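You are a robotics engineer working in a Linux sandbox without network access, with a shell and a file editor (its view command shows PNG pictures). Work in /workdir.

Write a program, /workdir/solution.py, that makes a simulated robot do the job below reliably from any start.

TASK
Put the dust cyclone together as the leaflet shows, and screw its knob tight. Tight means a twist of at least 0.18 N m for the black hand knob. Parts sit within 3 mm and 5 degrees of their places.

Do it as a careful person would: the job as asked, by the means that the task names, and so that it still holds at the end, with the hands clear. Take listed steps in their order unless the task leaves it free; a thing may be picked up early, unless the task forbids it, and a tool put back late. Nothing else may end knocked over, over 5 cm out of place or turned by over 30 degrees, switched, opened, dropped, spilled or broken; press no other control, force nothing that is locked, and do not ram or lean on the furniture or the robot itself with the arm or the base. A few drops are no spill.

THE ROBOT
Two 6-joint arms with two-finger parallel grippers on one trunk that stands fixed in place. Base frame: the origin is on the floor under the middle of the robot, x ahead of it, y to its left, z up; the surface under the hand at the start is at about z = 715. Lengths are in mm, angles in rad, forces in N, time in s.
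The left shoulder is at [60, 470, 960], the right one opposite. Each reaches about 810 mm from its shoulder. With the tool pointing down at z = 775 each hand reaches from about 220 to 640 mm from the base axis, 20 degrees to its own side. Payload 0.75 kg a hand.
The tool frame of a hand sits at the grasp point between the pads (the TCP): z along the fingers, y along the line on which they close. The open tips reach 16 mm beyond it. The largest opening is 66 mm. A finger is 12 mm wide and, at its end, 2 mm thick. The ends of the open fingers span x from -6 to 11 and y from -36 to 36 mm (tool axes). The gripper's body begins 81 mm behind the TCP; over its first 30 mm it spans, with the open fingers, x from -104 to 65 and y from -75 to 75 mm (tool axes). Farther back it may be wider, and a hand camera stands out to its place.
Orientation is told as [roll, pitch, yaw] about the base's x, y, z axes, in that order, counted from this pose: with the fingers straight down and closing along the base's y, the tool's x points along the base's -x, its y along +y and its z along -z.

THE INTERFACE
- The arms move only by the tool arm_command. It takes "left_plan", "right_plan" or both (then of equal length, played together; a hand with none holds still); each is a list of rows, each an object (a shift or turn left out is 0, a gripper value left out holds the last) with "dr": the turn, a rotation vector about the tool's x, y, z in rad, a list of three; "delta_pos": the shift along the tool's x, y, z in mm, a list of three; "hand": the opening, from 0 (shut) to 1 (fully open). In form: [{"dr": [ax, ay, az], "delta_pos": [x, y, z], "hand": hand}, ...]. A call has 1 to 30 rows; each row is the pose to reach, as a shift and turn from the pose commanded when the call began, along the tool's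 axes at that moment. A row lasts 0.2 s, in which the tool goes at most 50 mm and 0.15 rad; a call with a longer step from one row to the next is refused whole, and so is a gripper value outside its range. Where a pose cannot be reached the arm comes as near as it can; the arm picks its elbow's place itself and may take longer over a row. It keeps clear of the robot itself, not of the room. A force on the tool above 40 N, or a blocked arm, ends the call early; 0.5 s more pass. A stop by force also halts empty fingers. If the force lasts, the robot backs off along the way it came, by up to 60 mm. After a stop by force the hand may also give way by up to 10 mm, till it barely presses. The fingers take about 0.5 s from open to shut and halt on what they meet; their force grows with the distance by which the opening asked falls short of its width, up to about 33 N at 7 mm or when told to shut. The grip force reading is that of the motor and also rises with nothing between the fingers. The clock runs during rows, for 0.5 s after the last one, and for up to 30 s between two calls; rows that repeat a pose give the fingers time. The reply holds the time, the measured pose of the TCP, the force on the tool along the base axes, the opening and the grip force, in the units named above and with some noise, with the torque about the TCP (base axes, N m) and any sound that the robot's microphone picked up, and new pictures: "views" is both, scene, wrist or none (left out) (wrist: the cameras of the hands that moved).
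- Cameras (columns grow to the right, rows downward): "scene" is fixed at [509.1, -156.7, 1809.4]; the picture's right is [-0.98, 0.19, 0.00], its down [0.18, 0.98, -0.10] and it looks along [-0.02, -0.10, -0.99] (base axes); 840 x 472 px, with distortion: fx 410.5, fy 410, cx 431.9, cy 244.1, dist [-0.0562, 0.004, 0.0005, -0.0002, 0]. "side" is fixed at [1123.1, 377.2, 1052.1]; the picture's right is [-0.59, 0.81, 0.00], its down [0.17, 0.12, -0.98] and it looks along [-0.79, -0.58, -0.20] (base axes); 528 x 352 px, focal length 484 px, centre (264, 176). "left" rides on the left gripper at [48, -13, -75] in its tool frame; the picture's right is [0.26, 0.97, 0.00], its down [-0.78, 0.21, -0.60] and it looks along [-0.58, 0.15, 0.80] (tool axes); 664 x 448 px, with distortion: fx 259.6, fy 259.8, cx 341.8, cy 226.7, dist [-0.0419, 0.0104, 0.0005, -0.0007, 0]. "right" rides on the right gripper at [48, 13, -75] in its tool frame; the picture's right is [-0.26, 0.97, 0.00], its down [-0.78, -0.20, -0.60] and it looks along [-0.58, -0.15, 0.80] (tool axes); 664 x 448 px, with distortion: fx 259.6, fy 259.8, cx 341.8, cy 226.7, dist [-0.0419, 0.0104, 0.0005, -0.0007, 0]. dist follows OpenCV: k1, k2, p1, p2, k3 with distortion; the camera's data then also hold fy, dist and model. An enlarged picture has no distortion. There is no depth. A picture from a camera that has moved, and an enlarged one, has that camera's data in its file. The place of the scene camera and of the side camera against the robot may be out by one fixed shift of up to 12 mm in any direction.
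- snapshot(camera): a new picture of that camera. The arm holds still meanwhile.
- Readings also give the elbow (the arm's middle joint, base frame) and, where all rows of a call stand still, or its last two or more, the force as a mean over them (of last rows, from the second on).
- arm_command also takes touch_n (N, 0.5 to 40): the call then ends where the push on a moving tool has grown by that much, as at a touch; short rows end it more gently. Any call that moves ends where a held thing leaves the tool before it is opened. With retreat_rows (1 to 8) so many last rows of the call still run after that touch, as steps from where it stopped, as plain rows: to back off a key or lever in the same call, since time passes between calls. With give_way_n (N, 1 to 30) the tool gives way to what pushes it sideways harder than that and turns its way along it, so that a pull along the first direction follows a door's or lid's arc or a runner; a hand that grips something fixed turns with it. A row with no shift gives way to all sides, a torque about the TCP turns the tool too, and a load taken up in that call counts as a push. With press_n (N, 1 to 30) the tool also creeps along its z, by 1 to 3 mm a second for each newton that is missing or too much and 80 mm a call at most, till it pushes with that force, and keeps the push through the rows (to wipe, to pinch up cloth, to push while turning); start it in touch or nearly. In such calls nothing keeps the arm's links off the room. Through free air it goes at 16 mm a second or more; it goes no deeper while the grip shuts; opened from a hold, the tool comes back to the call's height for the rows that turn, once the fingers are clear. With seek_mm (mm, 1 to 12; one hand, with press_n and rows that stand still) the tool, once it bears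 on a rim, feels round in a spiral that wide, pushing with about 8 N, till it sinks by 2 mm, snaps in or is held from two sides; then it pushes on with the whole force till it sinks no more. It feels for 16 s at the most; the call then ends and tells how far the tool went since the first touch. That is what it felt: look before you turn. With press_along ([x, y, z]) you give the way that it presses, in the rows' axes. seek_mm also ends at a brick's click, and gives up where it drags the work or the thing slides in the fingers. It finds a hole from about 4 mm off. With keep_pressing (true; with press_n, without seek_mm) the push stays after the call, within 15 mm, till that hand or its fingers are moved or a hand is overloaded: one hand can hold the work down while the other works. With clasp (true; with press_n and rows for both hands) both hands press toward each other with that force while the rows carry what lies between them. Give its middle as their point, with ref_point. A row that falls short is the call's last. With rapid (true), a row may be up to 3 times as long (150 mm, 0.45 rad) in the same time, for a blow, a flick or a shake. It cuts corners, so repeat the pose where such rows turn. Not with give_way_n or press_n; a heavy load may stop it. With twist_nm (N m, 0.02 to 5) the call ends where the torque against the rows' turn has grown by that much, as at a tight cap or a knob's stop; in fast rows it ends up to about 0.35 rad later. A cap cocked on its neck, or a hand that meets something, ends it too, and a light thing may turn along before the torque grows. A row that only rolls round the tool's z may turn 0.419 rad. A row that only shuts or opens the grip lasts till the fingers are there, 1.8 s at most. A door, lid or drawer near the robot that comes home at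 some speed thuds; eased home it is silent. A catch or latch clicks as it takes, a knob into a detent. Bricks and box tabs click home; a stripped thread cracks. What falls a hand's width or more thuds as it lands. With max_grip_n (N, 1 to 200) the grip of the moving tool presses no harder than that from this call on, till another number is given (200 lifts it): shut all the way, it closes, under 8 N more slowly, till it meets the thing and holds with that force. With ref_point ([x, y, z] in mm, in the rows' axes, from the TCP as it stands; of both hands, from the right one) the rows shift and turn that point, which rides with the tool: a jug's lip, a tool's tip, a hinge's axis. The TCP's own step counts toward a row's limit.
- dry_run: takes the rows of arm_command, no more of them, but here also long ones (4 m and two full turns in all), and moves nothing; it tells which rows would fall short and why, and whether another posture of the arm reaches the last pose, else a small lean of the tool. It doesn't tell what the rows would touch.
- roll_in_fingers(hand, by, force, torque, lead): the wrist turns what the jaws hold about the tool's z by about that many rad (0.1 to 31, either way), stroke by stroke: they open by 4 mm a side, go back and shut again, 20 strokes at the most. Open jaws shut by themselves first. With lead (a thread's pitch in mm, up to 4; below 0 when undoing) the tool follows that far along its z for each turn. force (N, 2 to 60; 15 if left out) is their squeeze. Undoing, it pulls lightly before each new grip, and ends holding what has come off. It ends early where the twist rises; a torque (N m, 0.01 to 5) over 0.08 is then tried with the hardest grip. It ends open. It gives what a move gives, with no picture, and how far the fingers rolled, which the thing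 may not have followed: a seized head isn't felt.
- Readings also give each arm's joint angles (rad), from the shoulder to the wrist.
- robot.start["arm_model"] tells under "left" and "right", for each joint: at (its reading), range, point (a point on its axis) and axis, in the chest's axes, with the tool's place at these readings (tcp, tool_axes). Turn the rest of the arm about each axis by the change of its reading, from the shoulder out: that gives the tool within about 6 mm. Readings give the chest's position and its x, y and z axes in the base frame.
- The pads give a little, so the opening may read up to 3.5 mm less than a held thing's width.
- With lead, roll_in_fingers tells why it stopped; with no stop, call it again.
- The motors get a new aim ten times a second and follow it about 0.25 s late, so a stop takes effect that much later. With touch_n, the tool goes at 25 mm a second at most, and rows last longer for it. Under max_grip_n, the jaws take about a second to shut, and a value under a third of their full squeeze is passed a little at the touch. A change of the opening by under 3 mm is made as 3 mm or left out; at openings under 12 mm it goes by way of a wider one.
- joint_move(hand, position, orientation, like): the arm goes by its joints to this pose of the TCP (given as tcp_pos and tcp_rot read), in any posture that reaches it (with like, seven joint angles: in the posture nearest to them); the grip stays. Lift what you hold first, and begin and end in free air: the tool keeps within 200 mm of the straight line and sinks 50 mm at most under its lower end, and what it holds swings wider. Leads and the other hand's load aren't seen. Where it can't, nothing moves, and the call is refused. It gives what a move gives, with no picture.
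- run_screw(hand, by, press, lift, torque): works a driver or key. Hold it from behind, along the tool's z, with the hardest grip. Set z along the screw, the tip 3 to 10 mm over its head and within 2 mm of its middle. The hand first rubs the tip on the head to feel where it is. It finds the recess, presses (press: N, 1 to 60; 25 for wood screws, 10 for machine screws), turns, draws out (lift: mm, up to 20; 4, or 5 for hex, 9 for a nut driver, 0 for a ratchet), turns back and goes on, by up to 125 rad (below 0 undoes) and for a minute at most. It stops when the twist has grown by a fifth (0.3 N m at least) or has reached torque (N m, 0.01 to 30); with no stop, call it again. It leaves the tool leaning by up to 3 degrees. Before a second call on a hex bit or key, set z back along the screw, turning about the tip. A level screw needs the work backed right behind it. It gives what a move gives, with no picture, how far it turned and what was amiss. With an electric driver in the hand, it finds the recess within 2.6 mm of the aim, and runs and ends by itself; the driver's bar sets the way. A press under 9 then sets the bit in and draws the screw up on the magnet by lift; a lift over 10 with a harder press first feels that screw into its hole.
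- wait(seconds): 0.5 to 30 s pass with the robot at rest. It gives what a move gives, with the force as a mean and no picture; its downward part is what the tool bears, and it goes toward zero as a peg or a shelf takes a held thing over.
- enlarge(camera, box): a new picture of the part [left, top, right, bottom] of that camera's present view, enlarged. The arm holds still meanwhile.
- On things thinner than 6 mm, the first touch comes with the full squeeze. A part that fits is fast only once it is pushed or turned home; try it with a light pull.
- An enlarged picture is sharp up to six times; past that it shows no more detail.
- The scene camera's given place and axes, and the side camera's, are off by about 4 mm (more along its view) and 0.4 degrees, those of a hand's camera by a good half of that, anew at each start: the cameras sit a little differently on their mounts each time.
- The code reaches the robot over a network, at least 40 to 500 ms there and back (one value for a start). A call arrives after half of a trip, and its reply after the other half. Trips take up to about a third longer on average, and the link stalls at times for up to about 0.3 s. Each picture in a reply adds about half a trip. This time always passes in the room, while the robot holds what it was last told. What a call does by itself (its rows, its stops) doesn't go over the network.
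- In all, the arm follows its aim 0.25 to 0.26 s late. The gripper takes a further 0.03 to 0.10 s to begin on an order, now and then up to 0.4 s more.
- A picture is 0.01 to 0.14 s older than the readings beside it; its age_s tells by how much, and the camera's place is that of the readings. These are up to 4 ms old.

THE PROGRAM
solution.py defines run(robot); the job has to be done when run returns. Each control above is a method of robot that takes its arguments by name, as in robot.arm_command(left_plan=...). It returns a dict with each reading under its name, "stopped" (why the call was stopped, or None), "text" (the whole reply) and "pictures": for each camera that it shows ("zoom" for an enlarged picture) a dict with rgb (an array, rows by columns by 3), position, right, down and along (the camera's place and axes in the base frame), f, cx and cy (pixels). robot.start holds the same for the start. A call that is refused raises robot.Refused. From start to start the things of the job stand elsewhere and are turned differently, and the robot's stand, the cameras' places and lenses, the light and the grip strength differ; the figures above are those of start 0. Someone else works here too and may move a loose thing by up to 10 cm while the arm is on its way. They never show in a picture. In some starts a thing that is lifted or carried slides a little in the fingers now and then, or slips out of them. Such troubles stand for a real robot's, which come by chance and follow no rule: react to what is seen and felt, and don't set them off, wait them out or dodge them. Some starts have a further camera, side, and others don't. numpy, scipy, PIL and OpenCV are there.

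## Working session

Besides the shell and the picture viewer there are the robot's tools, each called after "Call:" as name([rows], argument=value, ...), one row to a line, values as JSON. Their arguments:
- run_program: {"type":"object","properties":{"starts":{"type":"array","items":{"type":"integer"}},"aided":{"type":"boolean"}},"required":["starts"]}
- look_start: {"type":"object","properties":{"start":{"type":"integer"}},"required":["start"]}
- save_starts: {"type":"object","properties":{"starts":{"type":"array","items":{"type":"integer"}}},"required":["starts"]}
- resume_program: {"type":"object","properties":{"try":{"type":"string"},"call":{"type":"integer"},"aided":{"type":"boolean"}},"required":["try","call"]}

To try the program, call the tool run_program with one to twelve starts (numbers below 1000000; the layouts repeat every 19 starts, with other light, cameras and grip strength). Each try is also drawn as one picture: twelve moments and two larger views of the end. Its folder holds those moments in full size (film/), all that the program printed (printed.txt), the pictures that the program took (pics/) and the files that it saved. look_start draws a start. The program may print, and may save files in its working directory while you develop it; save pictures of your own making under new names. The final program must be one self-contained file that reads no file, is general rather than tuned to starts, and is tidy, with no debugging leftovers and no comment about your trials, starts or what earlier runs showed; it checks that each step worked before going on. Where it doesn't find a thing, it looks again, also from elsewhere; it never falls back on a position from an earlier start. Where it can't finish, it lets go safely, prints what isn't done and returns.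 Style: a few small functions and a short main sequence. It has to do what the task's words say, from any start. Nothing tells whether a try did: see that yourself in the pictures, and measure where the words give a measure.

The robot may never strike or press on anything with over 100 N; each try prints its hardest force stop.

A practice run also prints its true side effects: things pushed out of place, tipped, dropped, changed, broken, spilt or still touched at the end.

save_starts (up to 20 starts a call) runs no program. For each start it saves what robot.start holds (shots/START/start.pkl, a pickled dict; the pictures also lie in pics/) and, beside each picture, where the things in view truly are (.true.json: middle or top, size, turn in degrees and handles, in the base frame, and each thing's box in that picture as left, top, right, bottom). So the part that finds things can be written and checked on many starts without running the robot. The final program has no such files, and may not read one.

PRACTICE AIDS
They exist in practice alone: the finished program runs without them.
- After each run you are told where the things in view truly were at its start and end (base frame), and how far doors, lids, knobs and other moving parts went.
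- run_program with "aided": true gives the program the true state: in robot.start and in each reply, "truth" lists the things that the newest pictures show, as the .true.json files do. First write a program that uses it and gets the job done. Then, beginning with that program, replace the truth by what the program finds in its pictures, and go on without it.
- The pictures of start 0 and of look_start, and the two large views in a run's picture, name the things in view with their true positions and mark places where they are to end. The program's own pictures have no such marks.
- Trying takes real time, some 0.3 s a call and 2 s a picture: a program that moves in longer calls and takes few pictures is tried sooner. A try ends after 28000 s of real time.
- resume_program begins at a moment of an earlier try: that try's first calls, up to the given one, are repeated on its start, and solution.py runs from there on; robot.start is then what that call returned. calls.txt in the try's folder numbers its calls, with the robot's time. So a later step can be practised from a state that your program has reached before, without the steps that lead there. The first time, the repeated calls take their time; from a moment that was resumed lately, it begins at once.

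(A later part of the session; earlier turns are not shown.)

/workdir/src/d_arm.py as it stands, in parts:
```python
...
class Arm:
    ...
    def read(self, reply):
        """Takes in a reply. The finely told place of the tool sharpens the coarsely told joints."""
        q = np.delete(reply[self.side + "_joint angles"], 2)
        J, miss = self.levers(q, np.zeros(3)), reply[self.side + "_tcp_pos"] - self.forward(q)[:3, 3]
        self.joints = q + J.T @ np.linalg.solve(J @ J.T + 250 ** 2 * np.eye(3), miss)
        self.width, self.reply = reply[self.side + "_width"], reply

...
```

```bash
cd /workdir && cat src/e_plan.py src/f_job.py
```

```text
# ---------------------------------------------------------------- planning

class Room:
    """What a hand has to keep clear of: round things by their shapes, the rest as boxes."""

    def __init__(self, middle, things):
        x, y, z = middle
        self.things = things
        self.boxes = np.array([
            [(-999, -999, 0), (999, 999, z - (BOARD - TABLE))],
            [(x - 144, y - 270, 0), (x + 67, y + 270, z)],
            [(x - 90, y - 32, 0), (x, y + 32, z + 35)],  # the foot's spout
            [(-999, -999, 820), (203, 999, 888)],  # the robot's stand
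            [(x - 160, -999, 0), (x + 120, y - 285, z + 258)],  # the leaflet
            [(x + 98, y + 90, 0), (999, 999, z + 30)],  # the sockets
            [(x + 140, -999, 0), (999, y + 90, z + 190)]])  # other things on the table

    def clearance(self, tools, width=OPEN):
        """For each tool pose, the least distance between the hand and the room."""
        fingers = [(x, side * (y + width / 2), z, r) for x, y, z, r in FINGER_BALLS for side in (-1, 1)]
        balls = np.array(fingers + BODY_BALLS)
        points = np.einsum("nij,bj->nbi", tools[:, :3, :3], balls[:, :3]) + tools[:, None, :3, 3]
        away = [np.linalg.norm(points - np.clip(points, low, high), axis=-1) for low, high in self.boxes]
        away += [shape.distance(apply(np.linalg.inv(T), points)) for shape, T in self.things]
        return (np.min(away, 0) - balls[:, 3]).min(1)


FINGER_BALLS = [(2.4, 1, 13, 4), (2, 4, 0, 8), (0, 9, -20, 13), (0, 14, -45, 18)]
BODY_BALLS = ([(0, y, -101, 20) for y in range(-60, 61, 20)] + [(52, y, -82, 17) for y in (-14, 14)]
              + [(x, y, -120, 28) for x in (-45, -82) for y in (-12, 12)] + [(0, 0, z, 40) for z in (-150, -200)])


def grasp(height, tilt, azimuth=0):
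    """The tool's pose on a part: the pads at this height, the fingers tilted against its axis."""
    return pose(height * Z, azimuth * Z) @ pose(turn=(np.pi - tilt) * Y) @ pose(-GRIP)


def best_hold(arm, room, part, T, tilt, path):
    """The cost and the tool pose of the best way to hold a part at T; path lists the tool poses to pass."""
    tools = np.array([path(T @ grasp(part.grip, tilt, azimuth)) for azimuth in np.radians(np.arange(0, 360, 10))])
    clear = room.clearance(tools.reshape(-1, 4, 4), min(OPEN, part.width + 16)).reshape(len(tools), -1).min(1)
    costs = [max(map(arm.strain, way)) + np.exp((6 - c) / 4) if c > 1 else np.inf for way, c in zip(tools, clear)]
    return min(costs), tools[np.argmin(costs), 0]


# ---------------------------------------------------------------- the job

CARRY = BOARD + 185  # the height at which a part's underside, or an empty hand, travels
STANDING = [np.zeros(3)]
FALLEN = [tilt * np.array([np.cos(a), np.sin(a), 0]) for tilt, count in ((.5, 6), (1.4, 16), (np.pi, 1))
          for a in np.linspace(0, 2 * np.pi, count, False)]


def view_pose(arm, target, distance, tilt, swing=0):
    """A tool pose from which the camera sees a point clear of the fingers; it leans as far as the reach asks."""
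    out = target - arm.shoulder
    for more in np.arange(0, 1, .05):
        T = pose(target, (np.arctan2(out[1], out[0]) + swing) * Z) @ pose(turn=(np.pi - tilt - more) * Y)
        T = T @ pose(distance * np.array([.24, .07 * arm.sign, -.97]) - arm.mount[:3, 3])
        if arm.stretch(T) < 580:
            break
    return T


def approach(arm, T):
    """The poses that a hand passes on its way to and from a grip."""
    return [T, T @ pose(-60 * Z)] + [arm.within_reach(pose(up * Z) @ T, 570) for up in (70, 140)]


class Job:
    def __init__(self, robot):
        self.arms = [Arm(robot, "left"), Arm(robot, "right")]
        self.loose, self.seated, self.foot = make_parts(), [], Part("foot", FOOT)
        self.middle = np.array([400, 0, BOARD])  # of the work place; the foot's place once that is known

    def park(self, arm):
        if not arm.parked:
            arm.travel(pose(arm.shoulder + [330, arm.sign * 90, 110]) @ pose(turn=np.pi * Y), CARRY + 70, 30)
            arm.parked = True

    def use(self, arm):
        """Gets the other arm out of this one's way."""
        for other in self.arms:
            if other is not arm:
                self.park(other)
        arm.parked = False

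    # finding things

    def look_down(self, target):
        """The arm on that side, and its wide view of a place."""
        arm = self.arms[int(target[1] < self.middle[1])]
        self.use(arm)
        target = self.middle + np.clip(target - self.middle, [-130, -170, 0], [90, 230, 0])
        tilt = np.clip((target[0] - 300) / 380 - .24, -.3, .3)
        arm.travel(view_pose(arm, target, 380, tilt, -.5 * arm.sign), CARRY, 30)
        return arm, arm.look()

    def spot(self, arm, view, part, turns):
        """The pose of a part, if it shows in this wide view and an enlarged one bears it out."""
        x, y, level = self.middle
        slack = 5 if arm.sightings else 40
        for T in candidates(view, part.shape, turns, [(x - 190, x + 140), (y - 300, y + 360)], level):
            close = arm.look(part.shape, T, 20)
            quality, T = locate(close, part.shape, T, 12, .1) if part is self.foot else recognise(close, part.shape, T, 12)
            if quality > part.seen and abs(part.shape.lowest(T) - level + 6) < 6 + slack:
                return T

    def find(self, parts):
        """Looks for parts from one place after another: first as standing, then as fallen over."""
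        places = [part.pose[:3, 3] for part in parts if part.pose is not None]
        places += [self.middle + [x, y, 0] for y in (-110, 130) for x in (-60, 30)]
        places += [self.middle + [x, y, 0] for x, y in ((-130, 230), (90, 230), (90, -40), (-130, -170))]
        missing = list(parts)
        for turns, some in ((STANDING, places[:-4]), (FALLEN + STANDING, places)):
            for place in some:
                arm, view = self.look_down(place)
                for part in list(missing):
                    T = self.spot(arm, view, part, turns)
                    if T is not None:
                        part.pose, part.lost = T, False
                        missing.remove(part)
                if not missing:
                    return
        raise Failure("not found: " + ", ".join(part.name for part in missing))

    def calibrate(self, arm):
        """Views the foot from several sides to learn where the arm truly is."""
        self.use(arm)
        for tilt, swing in ((.15, 0), (.45, .6), (.45, -.6), (0, 0), (.3, .3), (.3, -.3)):
            arm.travel(view_pose(arm, apply(self.foot.pose, 60 * Z), 260, tilt, swing), CARRY + 10, 15)
            reach, sway = (20, .04) if arm.sightings else (55, .1)
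            quality, T = locate(arm.look(FOOT, self.foot.pose, reach + 5), FOOT, self.foot.pose, reach, sway)
            if quality > SEEN:
                arm.sightings.append((arm.joints, between(arm.pose, T)))
                self.foot.pose = calibrate(self.arms)
                self.middle = self.foot.pose[:3, 3]
            if len(arm.sightings) == 4:
                break
        if len(arm.sightings) < 2:
            raise Failure(f"the {arm.side} hand's camera does not make out the foot")

    def sight_stack(self, arm):
        """Takes the stack's place as this arm sees it in its present posture, which cancels the arm's errors."""
        T = pose(self.foot.pose[:3, 3])
        view = arm.look(self.foot.shape, T, 14)
        quality, T = locate(view, self.foot.shape, T, 8, upright=True)
        if quality < self.foot.seen:
            self.foot.lost = True
            raise Trouble("the foot is no longer where it was")
        self.foot.pose = T
        return view

    def is_seated(self, arm, part):
        """Looks at the stack, if need be twice. A part that sits askew on it gets that pose."""
        for again in (False, True):
            if again:
                arm.travel(view_pose(arm, apply(self.foot.pose, 90 * Z), 220, .3), CARRY + 10, 15)
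            view = self.sight_stack(arm)
            seat = self.foot.pose @ pose(part.seat * Z)
            quality, T = locate(view, part.shape, seat, 4)
            if quality > SEEN - .05 and gap(T, seat) < 3.5 and lean(T) < .07:
                return True
        quality, part.pose = max((recognise(view, part.shape, pose(up * Z) @ seat, 12) for up in range(10, 110, 22)),
                                 key=lambda f: f[0])
        part.lost = quality < SEEN
        return False

    def in_hand(self, arm, part):
        """Measures the held part's pose in the tool frame."""
        view = arm.look(part.shape, arm.pose @ arm.held, 16)
        found = locate(view, part.shape, view.tool @ arm.held, 4)
        if found[0] < SURE:
            found = max(found, locate(view, part.shape, view.tool @ arm.held, 14, .3), key=lambda f: f[0])
        if found[0] < SEEN - .1 or not arm.holds(part):
            raise Trouble(f"the {part.name} does not sit in the hand")
        arm.held = between(view.tool, found[1])

    # planning

    def room(self, without):
        return Room(self.middle, [(p.shape, p.pose) for p in self.loose + [self.foot] if p is not without])

    def plan(self, part):
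        """The arm for a part and its tool poses at the pick and on the post; the last is None if the part has to be
        set down and gripped anew first."""
        room, direct, by_stages = self.room(part), [], []
        seat = self.foot.pose @ pose(part.release * Z)
        for arm, tilt in itertools.product(self.arms, np.radians([5, -5, 15, 25, *range(-100, 140, 10)])):
            cost, there = best_hold(arm, room, part, part.pose, tilt, lambda T: approach(arm, T))
            by_stages.append((cost + (tilt / .5 - .2) ** 2, arm, there, None))
            if -.55 < tilt < .72:
                more, here = best_hold(arm, room, part, seat, tilt, lambda T: [T, pose((150 - part.release) * Z) @ T])
                direct.append((cost + more + (tilt / .3) ** 2, arm, there, here))
        for plans, limit in ((direct, 12), (by_stages, np.inf)):
            cost, *plan = min(plans, key=lambda p: p[0])
            if cost < limit:
                return plan
        raise Failure(f"no hand reaches the {part.name}")

    def free_place(self, arm, part):
        """A tool pose that stands the held part on a free place of the board, as near upright as it can."""
        room, plans = self.room(part), []
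        tilt = np.arctan2(-arm.held[0, 2], -arm.held[2, 2])
        for x, y in itertools.product((-105, -65, -25, 15), (-215, -165, -115, 115, 165, 215)):
            T = pose(self.middle + [x, y, 0])
            space = min(shape.distance(between(S, T)[:3, 3] + 10 * Z) for shape, S in room.things) - part.shape.radius
            for lean_ in np.unique(np.clip(tilt, [-1, -.85, -.6], [1, .85, .6])) if space > 15 else ():
                cost, tool = best_hold(arm, room, part, T, lean_, lambda S: approach(arm, S))
                plans.append((cost + 10 * abs(tilt - lean_) + 30 / space + np.exp((250 - T[0, 3]) / 15), tool))
        cost, tool = min(plans, key=lambda p: p[0], default=(np.inf, None))
        if cost == np.inf:
            raise Failure(f"there is no free place for the {part.name}")
        return pose((self.middle[2] - part.shape.lowest(tool @ arm.held)) * Z) @ tool

    # handling

    def pick(self, arm, part, tool):
        planned, hold = part.pose, between(part.pose, tool)
        arm.travel(tool @ pose(-60 * Z), CARRY)
        arm.fingers(part.width + 16)
        for reach, back, within in ((15, 26, 2), (5, 0, 1.5)):
            quality, T = recognise(arm.look(part.shape, part.pose, reach + 8), part.shape, part.pose, reach)
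            if quality < SEEN - .05:
                part.lost = True
                raise Trouble(f"the {part.name} is no longer where it was")
            part.pose = T
            if np.linalg.norm(T[:3, 2] - planned[:3, 2]) > .15:
                raise Trouble(f"the {part.name} lies otherwise than it seemed")
            arm.move(aligned(T, planned) @ hold @ pose(-back * Z), within, speed=8)
        arm.fingers(0, 25)
        arm.held, part.lost = between(arm.pose, part.pose), True
        if not arm.holds(part):
            arm.held = None
            raise Trouble(f"the fingers missed the {part.name}")
        arm.step(pose(40 * Z) @ arm.pose, 10)

    def release(self, arm, part, rise):
        arm.fingers(part.width + 9)
        arm.held = None
        arm.step(arm.within_reach(pose(rise * Z) @ arm.pose, REACH + 2), 10)
        arm.fingers(OPEN)

    def set_down(self, arm, part):
        tool = self.free_place(arm, part)
        arm.travel(pose(25 * Z) @ tool, CARRY + part.shape.height + 10)
        arm.move(pose(6 * Z) @ tool, 2, speed=6)
        arm.step(pose(-1 * Z) @ tool, 3)
        part.pose, part.lost = pose(np.r_[apply(tool @ arm.held, np.zeros(3))[:2], self.middle[2]]), False
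        self.release(arm, part, 50)

    def place(self, arm, part, facing):
        """Lowers the held part onto the stack. Where it meets a rim it is lifted and tried a little aside."""
        def tool(height, aside=np.zeros(3)):
            return aligned(self.foot.pose @ pose(height * Z + aside), facing @ arm.held) @ np.linalg.inv(arm.held)

        def mouth():
            return apply(between(self.foot.pose, arm.pose @ arm.held), part.mouth * Z) - part.mouth * Z

        self.in_hand(arm, part)
        arm.travel(arm.within_reach(tool(165), REACH), tool(CARRY - BOARD)[2, 3])
        self.in_hand(arm, part)
        stray = np.zeros(3)
        for k in range(12):
            aside = .55 * np.sqrt(max(k - 1, 0)) * np.array([np.cos(2.4 * k), np.sin(2.4 * k), 0])
            arm.move(tool(part.narrow + 5, aside - stray), .8, apply(arm.held, part.mouth * Z), 8, 10)
            print("hover", mouth())
            arm.step(tool(part.narrow - 6, aside - stray), 3)
            landed = mouth()
            if landed[2] > part.narrow - 4:
                arm.step(tool(part.narrow - 7, aside), 3)
            self.in_hand(arm, part)
            print("peck", k, aside, landed, mouth())
            if mouth()[2] < part.narrow - 3:
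                break
            stray += .5 * (landed - aside) * [1, 1, 0]
        else:
            raise Trouble(f"the {part.name} does not go onto the stack")
        for _ in range(10):
            if mouth()[2] < part.release + 2.5:
                break
            arm.step(tool(max(mouth()[2] - 25, part.release), aside), 6)
            print("down", mouth())
        self.in_hand(arm, part)
        print("end", mouth())
        if mouth()[2] > part.release + 10:
            raise Trouble(f"the {part.name} sticks on its way down")
        self.release(arm, part, max(25, 150 - part.release - part.grip))

    def let_go(self, arm, part):
        """After a mishap: puts down what the hand still holds, and draws the open hand up."""
        if arm.held is not None and arm.holds(part):
            arm.rise(arm.pose[2, 3] + self.middle[2] + 165 - part.shape.lowest(arm.pose @ arm.held))
            self.set_down(arm, part)
        elif arm.held is not None:
            part.pose, arm.held = arm.pose @ arm.held, None
        arm.fingers(OPEN)
        arm.rise(CARRY)

    def install(self, part):
        """Takes a part to its seat, starting afresh after each mishap."""
        arm = self.arms[0]
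        for _ in range(8):
            try:
                for thing in (self.foot, part):
                    if thing.lost:
                        self.find([thing])
                arm, there, here = self.plan(part)
                print(part.name, arm.side, np.degrees([lean(there), lean(here) if here is not None else 0]))
                self.use(arm)
                if here is None:
                    self.pick(arm, part, there)
                    self.set_down(arm, part)
                    continue
                arm.travel(pose((max(part.narrow + 5, 160 - part.grip) - part.release) * Z) @ here, CARRY)
                self.sight_stack(arm)
                self.pick(arm, part, there)
                self.place(arm, part, here)
                if self.is_seated(arm, part):
                    self.loose.remove(part)
                    self.seated.append(part)
                    self.foot.shape = stack_shape(self.seated[:4])
                    self.foot.seen = .3
                    return
                print(f"the {part.name} does not sit in its place")
            except Trouble as trouble:
                print(trouble)
                self.let_go(arm, part)
        raise Failure(f"the {part.name} is not in its place")

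    def screw(self, knob):
        """Turns the knob down stroke by stroke, with the wrist's last joint, till it is tight."""
        arm = min(self.arms, key=lambda a: np.linalg.norm(a.shoulder - self.foot.pose[:3, 3]))
        out = self.foot.pose[:3, 3] - arm.shoulder
        knob.pose = self.foot.pose @ pose(knob.seat * Z)

        def tool(height):
            for tilt in np.arange(0, .5, .005):
                T = pose(np.r_[knob.pose[:2, 3], height], np.arctan2(out[1], out[0]) * Z)
                T = T @ pose(turn=(np.pi - tilt) * Y) @ pose(-GRIP[2] * Z)
                if arm.stretch(T) < REACH + 2:
                    break
            return T

        def look():
            quality, T = locate(arm.look(KNOB, knob.pose, 14), KNOB, knob.pose, 6)
            if quality > SEEN:
                knob.pose = T

        self.use(arm)
        level = self.foot.pose[2, 3] + 140
        arm.travel(tool(level + 35), CARRY)
        self.sight_stack(arm)
        arm.fingers(46)
        look()
        level = self.foot.pose[2, 3] + 142
        print("lean", np.degrees(lean(tool(level))))
        arm.move(tool(level), 1)
        for stroke in range(16):
            look()
            if np.linalg.norm((apply(arm.pose, GRIP[2] * Z) - apply(tool(level), GRIP[2] * Z)) * [1, 1, .5]) > 1.2:
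                arm.move(aligned(tool(level), arm.pose), .8, GRIP[2] * Z)
            arm.roll(-2.6 * arm.sign, .4)
            look()
            arm.fingers(0, 20)
            tight = arm.roll(2.6 * arm.sign, .2, twist_nm=.35)
            print("stroke", stroke, tight, between(self.foot.pose, knob.pose)[:3, 3], "j", round(arm.joints[5], 2), arm.reply[arm.side + "_torque"], arm.reply[arm.side + "_wrist_force"], arm.width, arm.reply["stopped"])
            arm.fingers(46)
            if tight:
                break
        look()
        print("knob at", between(self.foot.pose, knob.pose)[:3, 3])
        arm.step(arm.within_reach(pose(30 * Z) @ arm.pose), 10)
```

```bash
cd /workdir && cat dev.py hooks.py build.py tmp/plantest.py tmp/truth.py tmp/ov2.py
```

```text
import sys,os,time,traceback; sys.path.insert(0,'/workdir')
import hooks
from job import *
def run(robot):
    sys.stdout=open('out.txt','w',buffering=1)
    hooks.install()
    R=hooks.Counted(robot); J=Job(R); J.robot=R
    try:
        J.find([J.foot])
        for arm in J.arms[::-1]: J.calibrate(arm)
        J.find(J.loose)
        for p in list(J.loose):
            hooks.checkpoint(J,p.name)
            J.install(p)
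        hooks.checkpoint(J,'screw')
        J.screw(p)
        for arm in J.arms: J.park(arm)
    except Exception as e:
        traceback.print_exc(file=sys.stdout); print(repr(e),file=sys.__stdout__)
    finally: hooks.save()
"dev logging around job.py"
import numpy as np, cv2, pickle, time, job
from job import *
np.set_printoptions(suppress=True,precision=1,linewidth=200)
NAMES={'orange cone':'cone','pleated filter':'filter','mesh sleeve':'sleeve','clear dome':'dome','black hand knob':'knob','cyclone foot':'foot'}
LOG=[]; N=[0]; DEPTH=[0]
def name(shape):
    for k in 'FOOT CONE FILTER SLEEVE DOME KNOB'.split():
        if shape is getattr(job,k): return k.lower()
    return 'stack'
def overlay(view,shape,T,text=''):
    im=np.uint8(view.rgb[...,::-1]).copy()
    for u in view.outline(shape,T)[1]: cv2.circle(im,(int(u[0]*16),int(u[1]*16)),20,(0,255,0),-1,cv2.LINE_AA,4)
    cv2.putText(im,text,(5,25),0,.8,(0,255,255),2)
    return im
def tilt(T): return np.degrees(T[:2,2])
def record(view,name,**k):
    if view.lens['rgb'].dtype!=np.uint8: view.lens['rgb']=np.uint8(view.lens['rgb']+.5)
    LOG.append(dict(n=N[0],name=name,lens=view.lens,camera=view.camera,tool=view.tool,width=getattr(view,'width',None),**k))
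def view_of(L): return View(L['lens'],L['camera'],L['tool'],L['width'])
def install(verbose=True):
    def logged(f,tag):
        def g(view,shape,T,*a,**k):
            DEPTH[0]+=1; t0=time.time()
            try: q,S=f(view,shape,T,*a,**k)
            finally: DEPTH[0]-=1
            if DEPTH[0]: return q,S
            N[0]+=1
            print(f'  [{N[0]}] {tag} {name(shape)} q={q:.2f} at',S[:3,3],'tilt',tilt(S),'moved',S[:3,3]-T[:3,3],'in tool',between(view.tool,S)[:3,3],f'{time.time()-t0:.1f}s')
            cv2.imwrite(f'o{N[0]:03d}.jpg',overlay(view,shape,S,f'{N[0]} {name(shape)} {q:.2f}'))
            record(view,name(shape),T0=T,T=S,q=q,sections=len(shape.sections))
            return q,S
        return g
    job.locate=logged(job.locate,'locate'); job.recognise=logged(job.recognise,'recog')
    _cand=job.candidates
    def candidates(view,shape,turns,*a):
        t0=time.time(); C=_cand(view,shape,turns,*a); print('  candidates',name(shape),len(turns),[T[:3,3].round().tolist() for T in C],f'{time.time()-t0:.1f}s')
        if not any(L['lens'] is view.lens for L in LOG[-30:]): record(view,'survey',foot=pose((a[0][0][0]+190,a[0][1][0]+300,a[1])))
        return C
    job.candidates=candidates
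    _init=View.__init__
    def init(self,picture,camera,tool,width=None):
        _init(self,picture,camera,tool,width); self.width=width
    View.__init__=init
    _move=Arm.move
    def move(self,goal,within=4.0,point=GRIP,*a,**k):
        n=getattr(self,'calls',0)
        _move(self,goal,within,point,*a,**k)
        if verbose: print(f'  move {self.side} to',goal[:3,3],f'within {within} miss',apply(self.pose,point)-apply(goal,point),'calls',self.calls-n,'t',self.reply['clock'])
    Arm.move=move
    _command=Arm.command
    def command(self,path,**o):
        self.calls=getattr(self,'calls',0)+1
        _command(self,path,**o)
    Arm.command=command
    _fingers=Arm.fingers
    def fingers(self,*a,**k):
        _fingers(self,*a,**k)
        if a[0]==0: print('  fingers',a,self.width,self.reply[self.side+'_finger_force'],'t',self.reply['clock'])
    Arm.fingers=fingers
    _cal=job.calibrate
    def calibrate(arms):
        F=_cal(arms)
        res=[[(between(F,a.forward(q+a.offsets)@s)@[0,0,100,1])[:3]-[0,0,100] for q,s in a.sightings] for a in arms]
        print('  calib foot',F[:3,3],[np.degrees(a.offsets) for a in arms],'res',[np.abs(r).max(0) if r else None for r in res])
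        return F
    job.calibrate=calibrate
def truth(robot):
    return {NAMES.get(t['name'],t['name']):t for t in robot.start['truth']}
def save(): pickle.dump(LOG,open('log.pkl','wb'))
class Counted:
    def __init__(s,robot,n=0): s._r=robot; s.n=n; s.start=robot.start; s.Refused=robot.Refused
    def __getattr__(s,k):
        f=getattr(s._r,k)
        def g(**a):
            s.n+=1; return f(**a)
        return g
def checkpoint(J,tag,extra=None):
    st=dict(n=J.robot.n,foot=J.foot.pose,seen=J.foot.seen,loose={p.name:p.pose for p in J.loose},extra=extra,
            arms=[{k:v for k,v in a.__dict__.items() if k not in('robot',)} for a in J.arms],
            rest={k:v for k,v in J.__dict__.items() if k not in('robot','arms','loose','seated','foot')})
    for a in st['arms']: a['reply']={k:v for k,v in a['reply'].items() if k!='pictures'}
    pickle.dump(st,open(f'cp_{tag}.pkl','wb')); print('CHECKPOINT',tag,'call',J.robot.n,'t',max(a.reply['clock'] for a in J.arms))
def restore(robot,path):
    import glob
    st=pickle.load(open(glob.glob('/workdir/runs/'+path)[0],'rb'))
    J=Job.__new__(Job); J.arms=[]; J.__dict__.update(st['rest']); J.robot=Counted(robot,st['n'])
    for d in st['arms']:
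        a=Arm.__new__(Arm); a.__dict__.update(d); a.robot=J.robot; J.arms.append(a)
    ps=make_parts(); J.loose=[p for p in ps if p.name in st['loose']]; J.seated=[p for p in ps if p not in J.loose]
    for p in J.loose: p.pose=st['loose'][p.name]; p.lost=False
    J.foot=Part('foot',stack_shape(J.seated[:4]) if J.seated else FOOT,pose=st['foot'],seen=st['seen'],lost=False)
    return J,st['extra']
import glob
def source(): return ''.join(open(f).read() for f in sorted(glob.glob('/workdir/src/[a-z]_*.py')))
if __name__=='__main__': open('/workdir/job.py','w').write(source())
import sys,pickle,time; sys.path.insert(0,'/workdir'); sys.path.insert(0,'/workdir/tmp')
from job import *
from truth import things
class R: pass
np.set_printoptions(suppress=True,precision=0)
LEAN={(9,'cone'):(73,0),(13,'cone'):(73,85),(11,'cone'):(25,0),(14,'filter'):(25,0),(16,'knob'):(90,0),(18,'knob'):(13,0)}
for s in [int(a) for a in sys.argv[1:]] or range(19):
    r=R(); r.start=pickle.load(open(f'shots/{s}/start.pkl','rb')); J=Job(r); th=things(s)
    J.foot.pose=pose(np.r_[np.add(th['foot']['centre'][:2],[19.5,0]),BOARD]); J.middle=J.foot.pose[:3,3]
    for p in J.loose:
        t,a=np.radians(LEAN.get((s,p.name),(0,0)))
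        p.pose=pose(th[p.name]['centre'],t*np.array([-np.sin(a),np.cos(a),0]))@pose(-p.shape.height/2*Z)
    out=[]; t0=time.time()
    for p in list(J.loose):
        try:
            arm,there,here=J.plan(p)
            if here is None:
                arm.held=between(there,p.pose); T=J.free_place(arm,p); out.append(f'{p.name}:RELAY {arm.side[0]} pick lean {180-np.degrees(lean(there)):.0f} to {T[:3,3]} lean {180-np.degrees(lean(T)):.0f} residual {np.degrees(lean(T@arm.held)):.0f} q{arm.inverse(T)*57.3}')
                p.pose=pose(np.r_[(T@arm.held)[:2,3],BOARD]); arm,there,here=J.plan(p)
            out.append(f'{p.name[:3]}:{arm.side[0]} {180-np.degrees(lean(there)):.0f}/{180-np.degrees(lean(here)):.0f}')
        except Failure as e: out.append(p.name+':'+str(e))
        J.loose.remove(p); J.seated.append(p); J.foot.shape=stack_shape(J.seated)
    print(s,out,f'{time.time()-t0:.1f}')
import json,glob,numpy as np
NAMES={'orange cone':'cone','pleated filter':'filter','mesh sleeve':'sleeve','clear dome':'dome','black hand knob':'knob','cyclone foot':'foot'}
def things(s):
    out={}
    for f in sorted(glob.glob(f'/workdir/shots/{s}/**/*.true.json',recursive=True)):
        for t in json.load(open(f))['things']: out.setdefault(NAMES.get(t['name'],t['name']),t)
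    return out
if __name__=='__main__':
    for s in range(19):
        T=things(s)
        print(s,' '.join(f"{k}:{tuple(int(v) for v in T[k]['centre'])}"+(f"t{T[k]['tilt']}y{T[k]['yaw']:.0f}" if T[k]['tilt'] else '') for k in ['foot','cone','filter','sleeve','dome','knob'] if k in T), 'leaf',T.get('cyclone leaflet',{}).get('centre'),T.get('cyclone leaflet',{}).get('yaw'))
    print(things(9)['cone']); print(things(16)['knob']); print(things(9).keys())
import sys,glob,cv2
from mont import mont
ims=[]
for a in sys.argv[3:]:
    r,ns=a.split(':'); d=glob.glob(f'/workdir/runs/{r}')[0]
    ims+=[cv2.imread(f'{d}/o{int(n):03d}.jpg') for n in ns.split(',')]
s=float(sys.argv[2])
ims=[cv2.resize(i,None,fx=s/max(i.shape),fy=s/max(i.shape),interpolation=cv2.INTER_AREA) for i in ims]
cv2.imwrite('/workdir/tmp/a.png',mont(ims,int(sys.argv[1])))
```

```bash
cd /workdir && python3 - <<'E'
import re
p='src/e_plan.py'; s=open(p).read()
old=s[s.index("            [(x + 98, y + 90, 0)"):s.index("\n\n    def clearance")]
new='''            [(x + 108, y - 250, 0), (999, 999, z + 25)],  # the sockets, the plug and its cord
            [(x + 140, -999, 0), (999, y - 200, z + 190)]])  # the hand vacuum'''
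s=s.replace(old,new); open(p,'w').write(s)
E
python3 build.py && python3 tmp/plantest.py; python3 tmp/truth.py | head -19
```

```text
0 ['con:r 15/15', 'fil:l 5/5', 'sle:l 20/20', 'dom:r 20/20', 'kno:l 5/5'] 3.5
1 ['con:l 5/5', 'fil:l 10/10', 'sle:l 15/15', 'dom:r 20/20', 'kno:l 5/5'] 3.7
2 ['con:l 15/15', 'fil:l 15/15', 'sle:r 20/20', 'dom:r 10/10', 'kno:l 15/15'] 3.5
3 ['con:l 20/20', 'fil:l 20/20', 'sle:r 10/10', 'dom:r 10/10', 'kno:r 0/0'] 3.4
4 ['con:r 5/5', 'fil:l 40/40', 'sle:r 0/0', 'dom:r 5/5', 'kno:r 15/15'] 3.7
5 ['con:l 0/0', 'fil:l 30/30', 'sle:r 20/20', 'dom:r 10/10', 'kno:l 5/5'] 3.2
6 ['con:l 15/15', 'fil:l 15/15', 'sle:r 25/25', 'dom:r 30/30', 'kno:l 15/15'] 3.8
7 ['con:l 0/0', 'fil:l 0/0', 'sle:r 20/20', 'dom:r 15/15', 'kno:l 0/0'] 3.7
8 ['con:r 15/15', 'fil:r 5/5', 'sle:r 0/0', 'dom:r 10/10', 'kno:l 30/30'] 3.6
9 ['cone:RELAY l pick lean 29 to [452. 200. 775.] lean 50 residual 0 q[  17.   54.   74.   46.   81. -133.]', 'con:l 25/25', 'fil:l 25/25', 'sle:r 15/15', 'dom:r 20/20', 'kno:l 20/20'] 5.0
10 ['con:l 40/40', 'fil:r 20/20', 'sle:r 5/5', 'dom:r 0/0', 'kno:l 40/40'] 3.7
11 ['con:l 7/30', 'fil:l 15/15', 'sle:r 10/10', 'dom:r 15/15', 'kno:l 15/15'] 3.7
12 ['con:r 10/10', 'fil:l 25/25', 'sle:r 15/15', 'dom:r 5/5', 'kno:l 25/25'] 3.8
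13 ['con:l 53/20', 'fil:l 20/20', 'sle:r 0/0', 'dom:r 5/5', 'kno:l 15/15'] 3.5
14 ['con:l 25/25', 'fil:l 0/25', 'sle:r 0/0', 'dom:r 10/10', 'kno:l 25/25'] 3.3
15 ['con:r 5/5', 'fil:l 15/15', 'sle:r 0/0', 'dom:r 10/10', 'kno:r 15/15'] 3.4
16 ['con:r 30/30', 'fil:l 30/30', 'sle:r 10/10', 'dom:r 10/10', 'knob:RELAY l pick lean 10 to [491. 152. 752.] lean 57 residual 43 q[  18.   60.   72.   63.   70. -127.]', 'kno:l 30/30'] 5.3
17 ['con:l 10/10', 'fil:l 10/10', 'sle:r 5/5', 'dom:r 10/10', 'kno:l 10/10'] 3.8
18 ['con:l 5/5', 'fil:l 5/5', 'sle:l 5/5', 'dom:r 20/20', 'kno:l 3/15'] 3.8
0 foot:(404, 30, 797) cone:(433, -69, 749) filter:(345, 125, 753) sleeve:(317, -124, 753) dome:(415, -175, 774) knob:(485, 173, 737) leaf [372.0, -509.0, 848.0] -90.0
1 foot:(404, 30, 797) cone:(406, 209, 749) filter:(308, 223, 753) sleeve:(345, -80, 753) dome:(339, -182, 774) knob:(489, 196, 737) leaf None None
2 foot:(404, -20, 797) cone:(397, 164, 749) filter:(478, 213, 753) sleeve:(313, -250, 753) dome:(419, -202, 774) knob:(436, 72, 737) leaf None None
3 foot:(354, -70, 797) cone:(406, 91, 749) filter:(329, 164, 753) sleeve:(267, -281, 753) dome:(383, -288, 774) knob:(405, -184, 737) leaf [338.0, -596.0, 848.0] -89.0
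4 foot:(404, -120, 797) cone:(320, 13, 749) filter:(477, 121, 753) sleeve:(333, -217, 753) dome:(368, -337, 774) knob:(437, 24, 737) leaf None None
5 foot:(304, 30, 797) cone:(339, 130, 749) filter:(236, 283, 753) sleeve:(245, -80, 753) dome:(315, -175, 774) knob:(312, 296, 737) leaf None None
6 foot:(454, 30, 797) cone:(385, 285, 749) filter:(528, 179, 753) sleeve:(482, -78, 753) dome:(465, -175, 774) knob:(347, 131, 737) leaf None None
7 foot:(354, 30, 797) cone:(307, 172, 749) filter:(319, 258, 753) sleeve:(261, -158, 753) dome:(407, -99, 774) knob:(411, 172, 737) leaf None None
8 foot:(354, -120, 797) cone:(274, 93, 749) filter:(398, -6, 753) sleeve:(400, -229, 753) dome:(315, -342, 774) knob:(429, 133, 737) leaf None None
9 foot:(454, -20, 797) cone:(493, 276, 737)t73y127 filter:(409, 101, 753) sleeve:(369, -189, 753) dome:(490, -147, 774) knob:(536, 223, 737) leaf [436.0, -537.0, 848.0] -93.0
10 foot:(404, -120, 797) cone:(482, 106, 749) filter:(356, 99, 753) sleeve:(330, -275, 753) dome:(450, -278, 774) knob:(480, -27, 737) leaf [407.0, -628.0, 848.0] -91.0
11 foot:(404, -20, 797) cone:(505, 83, 744)t25y15 filter:(395, 233, 753) sleeve:(345, -197, 753) dome:(461, -136, 774) knob:(471, 164, 737) leaf None None
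12 foot:(404, -70, 797) cone:(335, 72, 749) filter:(425, 111, 753) sleeve:(441, 28, 753) dome:(453, -221, 774) knob:(323, 185, 737) leaf None None
13 foot:(354, -70, 797) cone:(336, 244, 737)t73y176 filter:(428, 124, 753) sleeve:(372, -170, 753) dome:(350, -286, 774) knob:(418, 19, 737) leaf None None
14 foot:(404, -70, 797) cone:(368, 148, 749) filter:(507, 122, 748)t25y138 sleeve:(323, -214, 753) dome:(427, -293, 774) knob:(401, 218, 725) leaf None None
15 foot:(304, -70, 797) cone:(281, 68, 749) filter:(301, 182, 753) sleeve:(363, -178, 753) dome:(289, -288, 774) knob:(366, 69, 737) leaf None None
16 foot:(454, -70, 797) cone:(498, 42, 749) filter:(420, 126, 753) sleeve:(369, -290, 753) dome:(498, -251, 774) knob:(559, 155, 732)t90y-90 leaf [438.0, -570.0, 848.0] -91.0
17 foot:(354, -20, 797) cone:(410, 70, 749) filter:(335, 213, 753) sleeve:(395, -120, 753) dome:(365, -225, 774) knob:(384, 135, 737) leaf None None
18 foot:(404, 30, 797) cone:(350, 145, 749) filter:(432, 288, 753) sleeve:(326, 229, 753) dome:(433, -139, 774) knob:(503, 98, 728)t13y-172 leaf None None
```

```bash
cd /workdir && cp dev.py solution.py && ls runs | tail -8
```

```text
018_start17
019_start17
020_start10
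020_start17
020_start3
020_start5
020_start6
020_start7
```

Call:
run_program(starts=[19,22,25])

```text
start 19: the program ran to its end; ended at 1028 s after 485 calls; force stops 0; side effects: none; picture: runs/021_start19/film.png
truly, at the start (base frame, mm): orange cone middle [433.0, -69.0, 749.0], turned 72.0 degrees; pleated filter middle [345.0, 125.0, 753.0], turned -142.0 degrees; mesh sleeve middle [317.0, -124.0, 753.0], turned 132.0 degrees; clear dome middle [415.0, -175.0, 774.0], turned -90.0 degrees; black hand knob middle [485.0, 173.0, 737.0], turned 76.0 degrees; cyclone foot middle [404.0, 30.0, 797.0], turned -90.0 degrees; grey job board middle [385.0, 30.0, 729.0], turned -90.0 degrees; black hand vacuum plug middle [595.0, 0.0, 734.0], turned -25.0 degrees
truly, at the end (base frame, mm): orange cone middle [423.0, 30.0, 755.0], turned 86.0 degrees; pleated filter middle [422.0, 30.0, 803.0], turned -146.0 degrees; mesh sleeve middle [422.0, 29.0, 803.0], turned 147.0 degrees; clear dome middle [423.0, 29.0, 808.0], turned -16.0 degrees; black hand knob middle [485.0, 173.0, 737.0], turned 76.0 degrees; cyclone foot middle [403.0, 30.0, 797.0], turned -90.0 degrees; grey job board middle [385.0, 30.0, 729.0], turned -90.0 degrees; black hand vacuum plug middle [595.0, 0.0, 734.0], turned -25.0 degrees; hand vacuum cord middle [576.0, -275.0, 721.0]; grit crumb by the sockets middle [632.0, 285.0, 718.0], turned -58.0 degrees; grit crumb by the sockets middle [637.0, 262.0, 718.0], turned -30.0 degrees
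truly, parts that move: hand vacuum switch turns from -11 (shut) to 11 (open) degrees: -11 at the start, -11 to -11 on the way, -11 at the end; fan rotor turns from 0 (shut) to 360 (open) degrees: -0 at the start, -0 to -0 on the way, -0 at the end; fan speed knob turns from 0 (shut) to 100 (open) degrees: 0 at the start, 0 to 0 on the way, 0 at the end; dust cup release button slides from 0 (shut) to 3 (open) mm: -0 at the start, -0 to -0 on the way, -0 at the end
Failure('not found: dome')

start 22: the program ran to its end; ended at 750 s after 384 calls; force stops 0; side effects: none; picture: runs/021_start22/film.png
truly, at the start (base frame, mm): orange cone middle [406.0, 91.0, 749.0], turned -7.0 degrees; pleated filter middle [329.0, 164.0, 753.0], turned 50.0 degrees; mesh sleeve middle [267.0, -281.0, 753.0], turned 131.0 degrees; clear dome middle [383.0, -288.0, 774.0], turned 28.0 degrees; black hand knob middle [405.0, -184.0, 737.0], turned -109.0 degrees; cyclone foot middle [354.0, -70.0, 797.0], turned -90.0 degrees; grey job board middle [335.0, -70.0, 729.0], turned -90.0 degrees; black hand vacuum plug middle [545.0, -100.0, 734.0], turned -25.0 degrees; grit crumb by the sockets middle [589.0, 123.0, 718.0], turned 22.0 degrees; grit crumb by the sockets middle [589.0, 140.0, 717.0], turned -29.0 degrees; hand vacuum cord middle [526.0, -375.0, 721.0]; hand vacuum switch middle [711.0, -400.0, 864.0], turned to -11.0 degrees (shut -11.0, open 11.0); silver hand vacuum middle [634.0, -393.0, 797.0], turned 85.0 degrees; steel parts dish middle [650.0, 175.0, 723.0], turned 94.0 degrees; dust cup release button middle [712.0, -374.0, 826.0], slid to -0.0 (shut 0.0, open 3.0); cyclone leaflet middle [338.0, -596.0, 848.0], turned -89.0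 degrees
truly, at the end (base frame, mm): orange cone middle [374.0, -69.0, 755.0], turned 37.0 degrees; pleated filter middle [373.0, -69.0, 803.0], turned 28.0 degrees; mesh sleeve middle [372.0, -69.0, 803.0], turned -168.0 degrees; clear dome middle [373.0, -69.0, 808.0], turned -7.0 degrees; black hand knob middle [405.0, -184.0, 737.0], turned -109.0 degrees; cyclone foot middle [354.0, -70.0, 797.0], turned -89.0 degrees; grey job board middle [335.0, -70.0, 729.0], turned -90.0 degrees; black hand vacuum plug middle [545.0, -100.0, 734.0], turned -25.0 degrees; hand vacuum cord middle [526.0, -375.0, 721.0]; cyclone leaflet middle [338.0, -596.0, 848.0], turned -89.0 degrees; silver hand vacuum middle [634.0, -393.0, 797.0], turned 85.0 degrees
truly, parts that move: hand vacuum switch turns from -11 (shut) to 11 (open) degrees: -11 at the start, -11 to -11 on the way, -11 at the end; dust cup release button slides from 0 (shut) to 3 (open) mm: -0 at the start, -0 to -0 on the way, -0 at the end; fan speed knob turns from 0 (shut) to 100 (open) degrees: 0 at the start, 0 to 0 on the way, 0 at the end; fan rotor turns from 0 (shut) to 360 (open) degrees: -0 at the start, -0 to -0 on the way, -0 at the end
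Failure('no hand reaches the dome')

start 25: the program ran to its end; ended at 311 s after 183 calls; force stops 0; side effects: none; picture: runs/021_start25/film.png
truly, at the start (base frame, mm): orange cone middle [385.0, 285.0, 749.0], turned -94.0 degrees; pleated filter middle [528.0, 179.0, 753.0], turned 6.0 degrees; mesh sleeve middle [482.0, -78.0, 753.0], turned 110.0 degrees; clear dome middle [465.0, -175.0, 774.0], turned -90.0 degrees; black hand knob middle [347.0, 131.0, 737.0], turned 8.0 degrees; cyclone foot middle [454.0, 30.0, 797.0], turned -90.0 degrees; grey job board middle [435.0, 30.0, 729.0], turned -90.0 degrees; black hand vacuum plug middle [645.0, 0.0, 734.0], turned -25.0 degrees; grit crumb middle [726.0, 111.0, 718.0], turned -130.0 degrees
truly, at the end (base frame, mm): orange cone middle [471.0, 33.0, 755.0], turned -29.0 degrees; pleated filter middle [471.0, 33.0, 803.0], turned -34.0 degrees; mesh sleeve middle [379.0, -84.0, 754.0], turned 35.0 degrees; clear dome middle [465.0, -175.0, 774.0], turned -90.0 degrees; black hand knob middle [347.0, 131.0, 737.0], turned 8.0 degrees; cyclone foot middle [451.0, 32.0, 797.0], turned -88.0 degrees; grey job board middle [435.0, 30.0, 729.0], turned -90.0 degrees; black hand vacuum plug middle [645.0, 0.0, 734.0], turned -25.0 degrees; hand vacuum cord middle [626.0, -275.0, 721.0]; cyclone leaflet middle [426.0, -469.0, 848.0], turned -89.0 degrees
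truly, parts that move: dust cup release button slides from 0 (shut) to 3 (open) mm: -0 at the start, -0 to -0 on the way, -0 at the end
Failure('no hand reaches the sleeve')
```

```bash
cd /workdir && for s in 19 22 25; do echo == $s; grep -v '^  ' runs/021_start$s/out.txt | grep -v '^hover\|^down' | cut -c1-200; done
```

```text
== 19
CHECKPOINT cone call 67 t 122.9
cone right [164.9 165. ]
peck 0 [0. 0. 0.] [ -0.1   0.6 133.6] [ -0.6   0.7 133.5]
end [-0.7 -0.4 17.2]
CHECKPOINT filter call 109 t 179.4
filter left [175. 175.]
peck 0 [0. 0. 0.] [  0.8   0.7 131.9] [  0.5   0.7 132. ]
end [ 0.4  0.8 49. ]
CHECKPOINT sleeve call 151 t 239.0
sleeve left [159.7 160. ]
the sleeve is no longer where it was
sleeve left [169.8 170. ]
peck 0 [0. 0. 0.] [ 1.2 -1.1 99. ] [ 0.2  0.2 93.1]
end [ 1.  -0.1 49. ]
CHECKPOINT dome call 206 t 320.8
dome right [159.9 160. ]
the right arm was stopped: stopped in row 5 (right hand): the held thing left the tool; the commanded pose is now the measured one
dome right [159.6 160. ]
peck 0 [0. 0. 0.] [ 0.2  0.3 58.2] [-0.6 -0.7 53.5]
end [ 0.4 -0.2 33.9]
the foot is no longer where it was
dome right [157.9   0. ]
the dome is no longer where it was
Traceback (most recent call last):
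job.Failure: not found: dome
== 22
CHECKPOINT cone call 66 t 124.1
cone left [160.3 160. ]
peck 0 [0. 0. 0.] [  0.5  -1.1 135.8] [ -0.3  -0.6 134.9]
end [-0.5  0.4 17.3]
CHECKPOINT filter call 111 t 189.2
filter left [160.1 160. ]
the filter is no longer where it was
filter right [164.9 165. ]
peck 0 [0. 0. 0.] [  0.6   1.3 134.8] [  0.3   1.6 134.9]
end [ 0.9 -0.2 50.2]
CHECKPOINT sleeve call 166 t 268.2
sleeve right [169.6 170. ]
peck 0 [0. 0. 0.] [ 0.6 -0.  96.6] [-0.1  0.7 95.8]
end [-0.6  0.5 50.1]
CHECKPOINT dome call 208 t 326.7
dome right [174.9 175. ]
peck 0 [0. 0. 0.] [ 0.4 -0.1 52.1] [ 0.5  0.1 52.2]
end [ 1.3 -0.5 32.8]
the foot is no longer where it was
dome right [164.9   0. ]
the dome is no longer where it was
Traceback (most recent call last):
job.Failure: no hand reaches the dome
== 25
CHECKPOINT cone call 58 t 113.7
cone left [165. 165.]
peck 0 [0. 0. 0.] [ -0.    0.3 134.2] [ -0.5   1.1 133.7]
end [-2.5  3.2 14.9]
CHECKPOINT filter call 100 t 186.1
filter left [164.9 165. ]
peck 0 [0. 0. 0.] [ -0.   -1.2 134.3] [ -0.5  -0.6 133.6]
end [ 0.4 -0.5 49.6]
CHECKPOINT sleeve call 140 t 242.5
sleeve right [154.6 155. ]
the right arm was stopped: stopped in row 5 (right hand): the held thing left the tool; the commanded pose is now the measured one
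Traceback (most recent call last):
job.Failure: no hand reaches the sleeve
```

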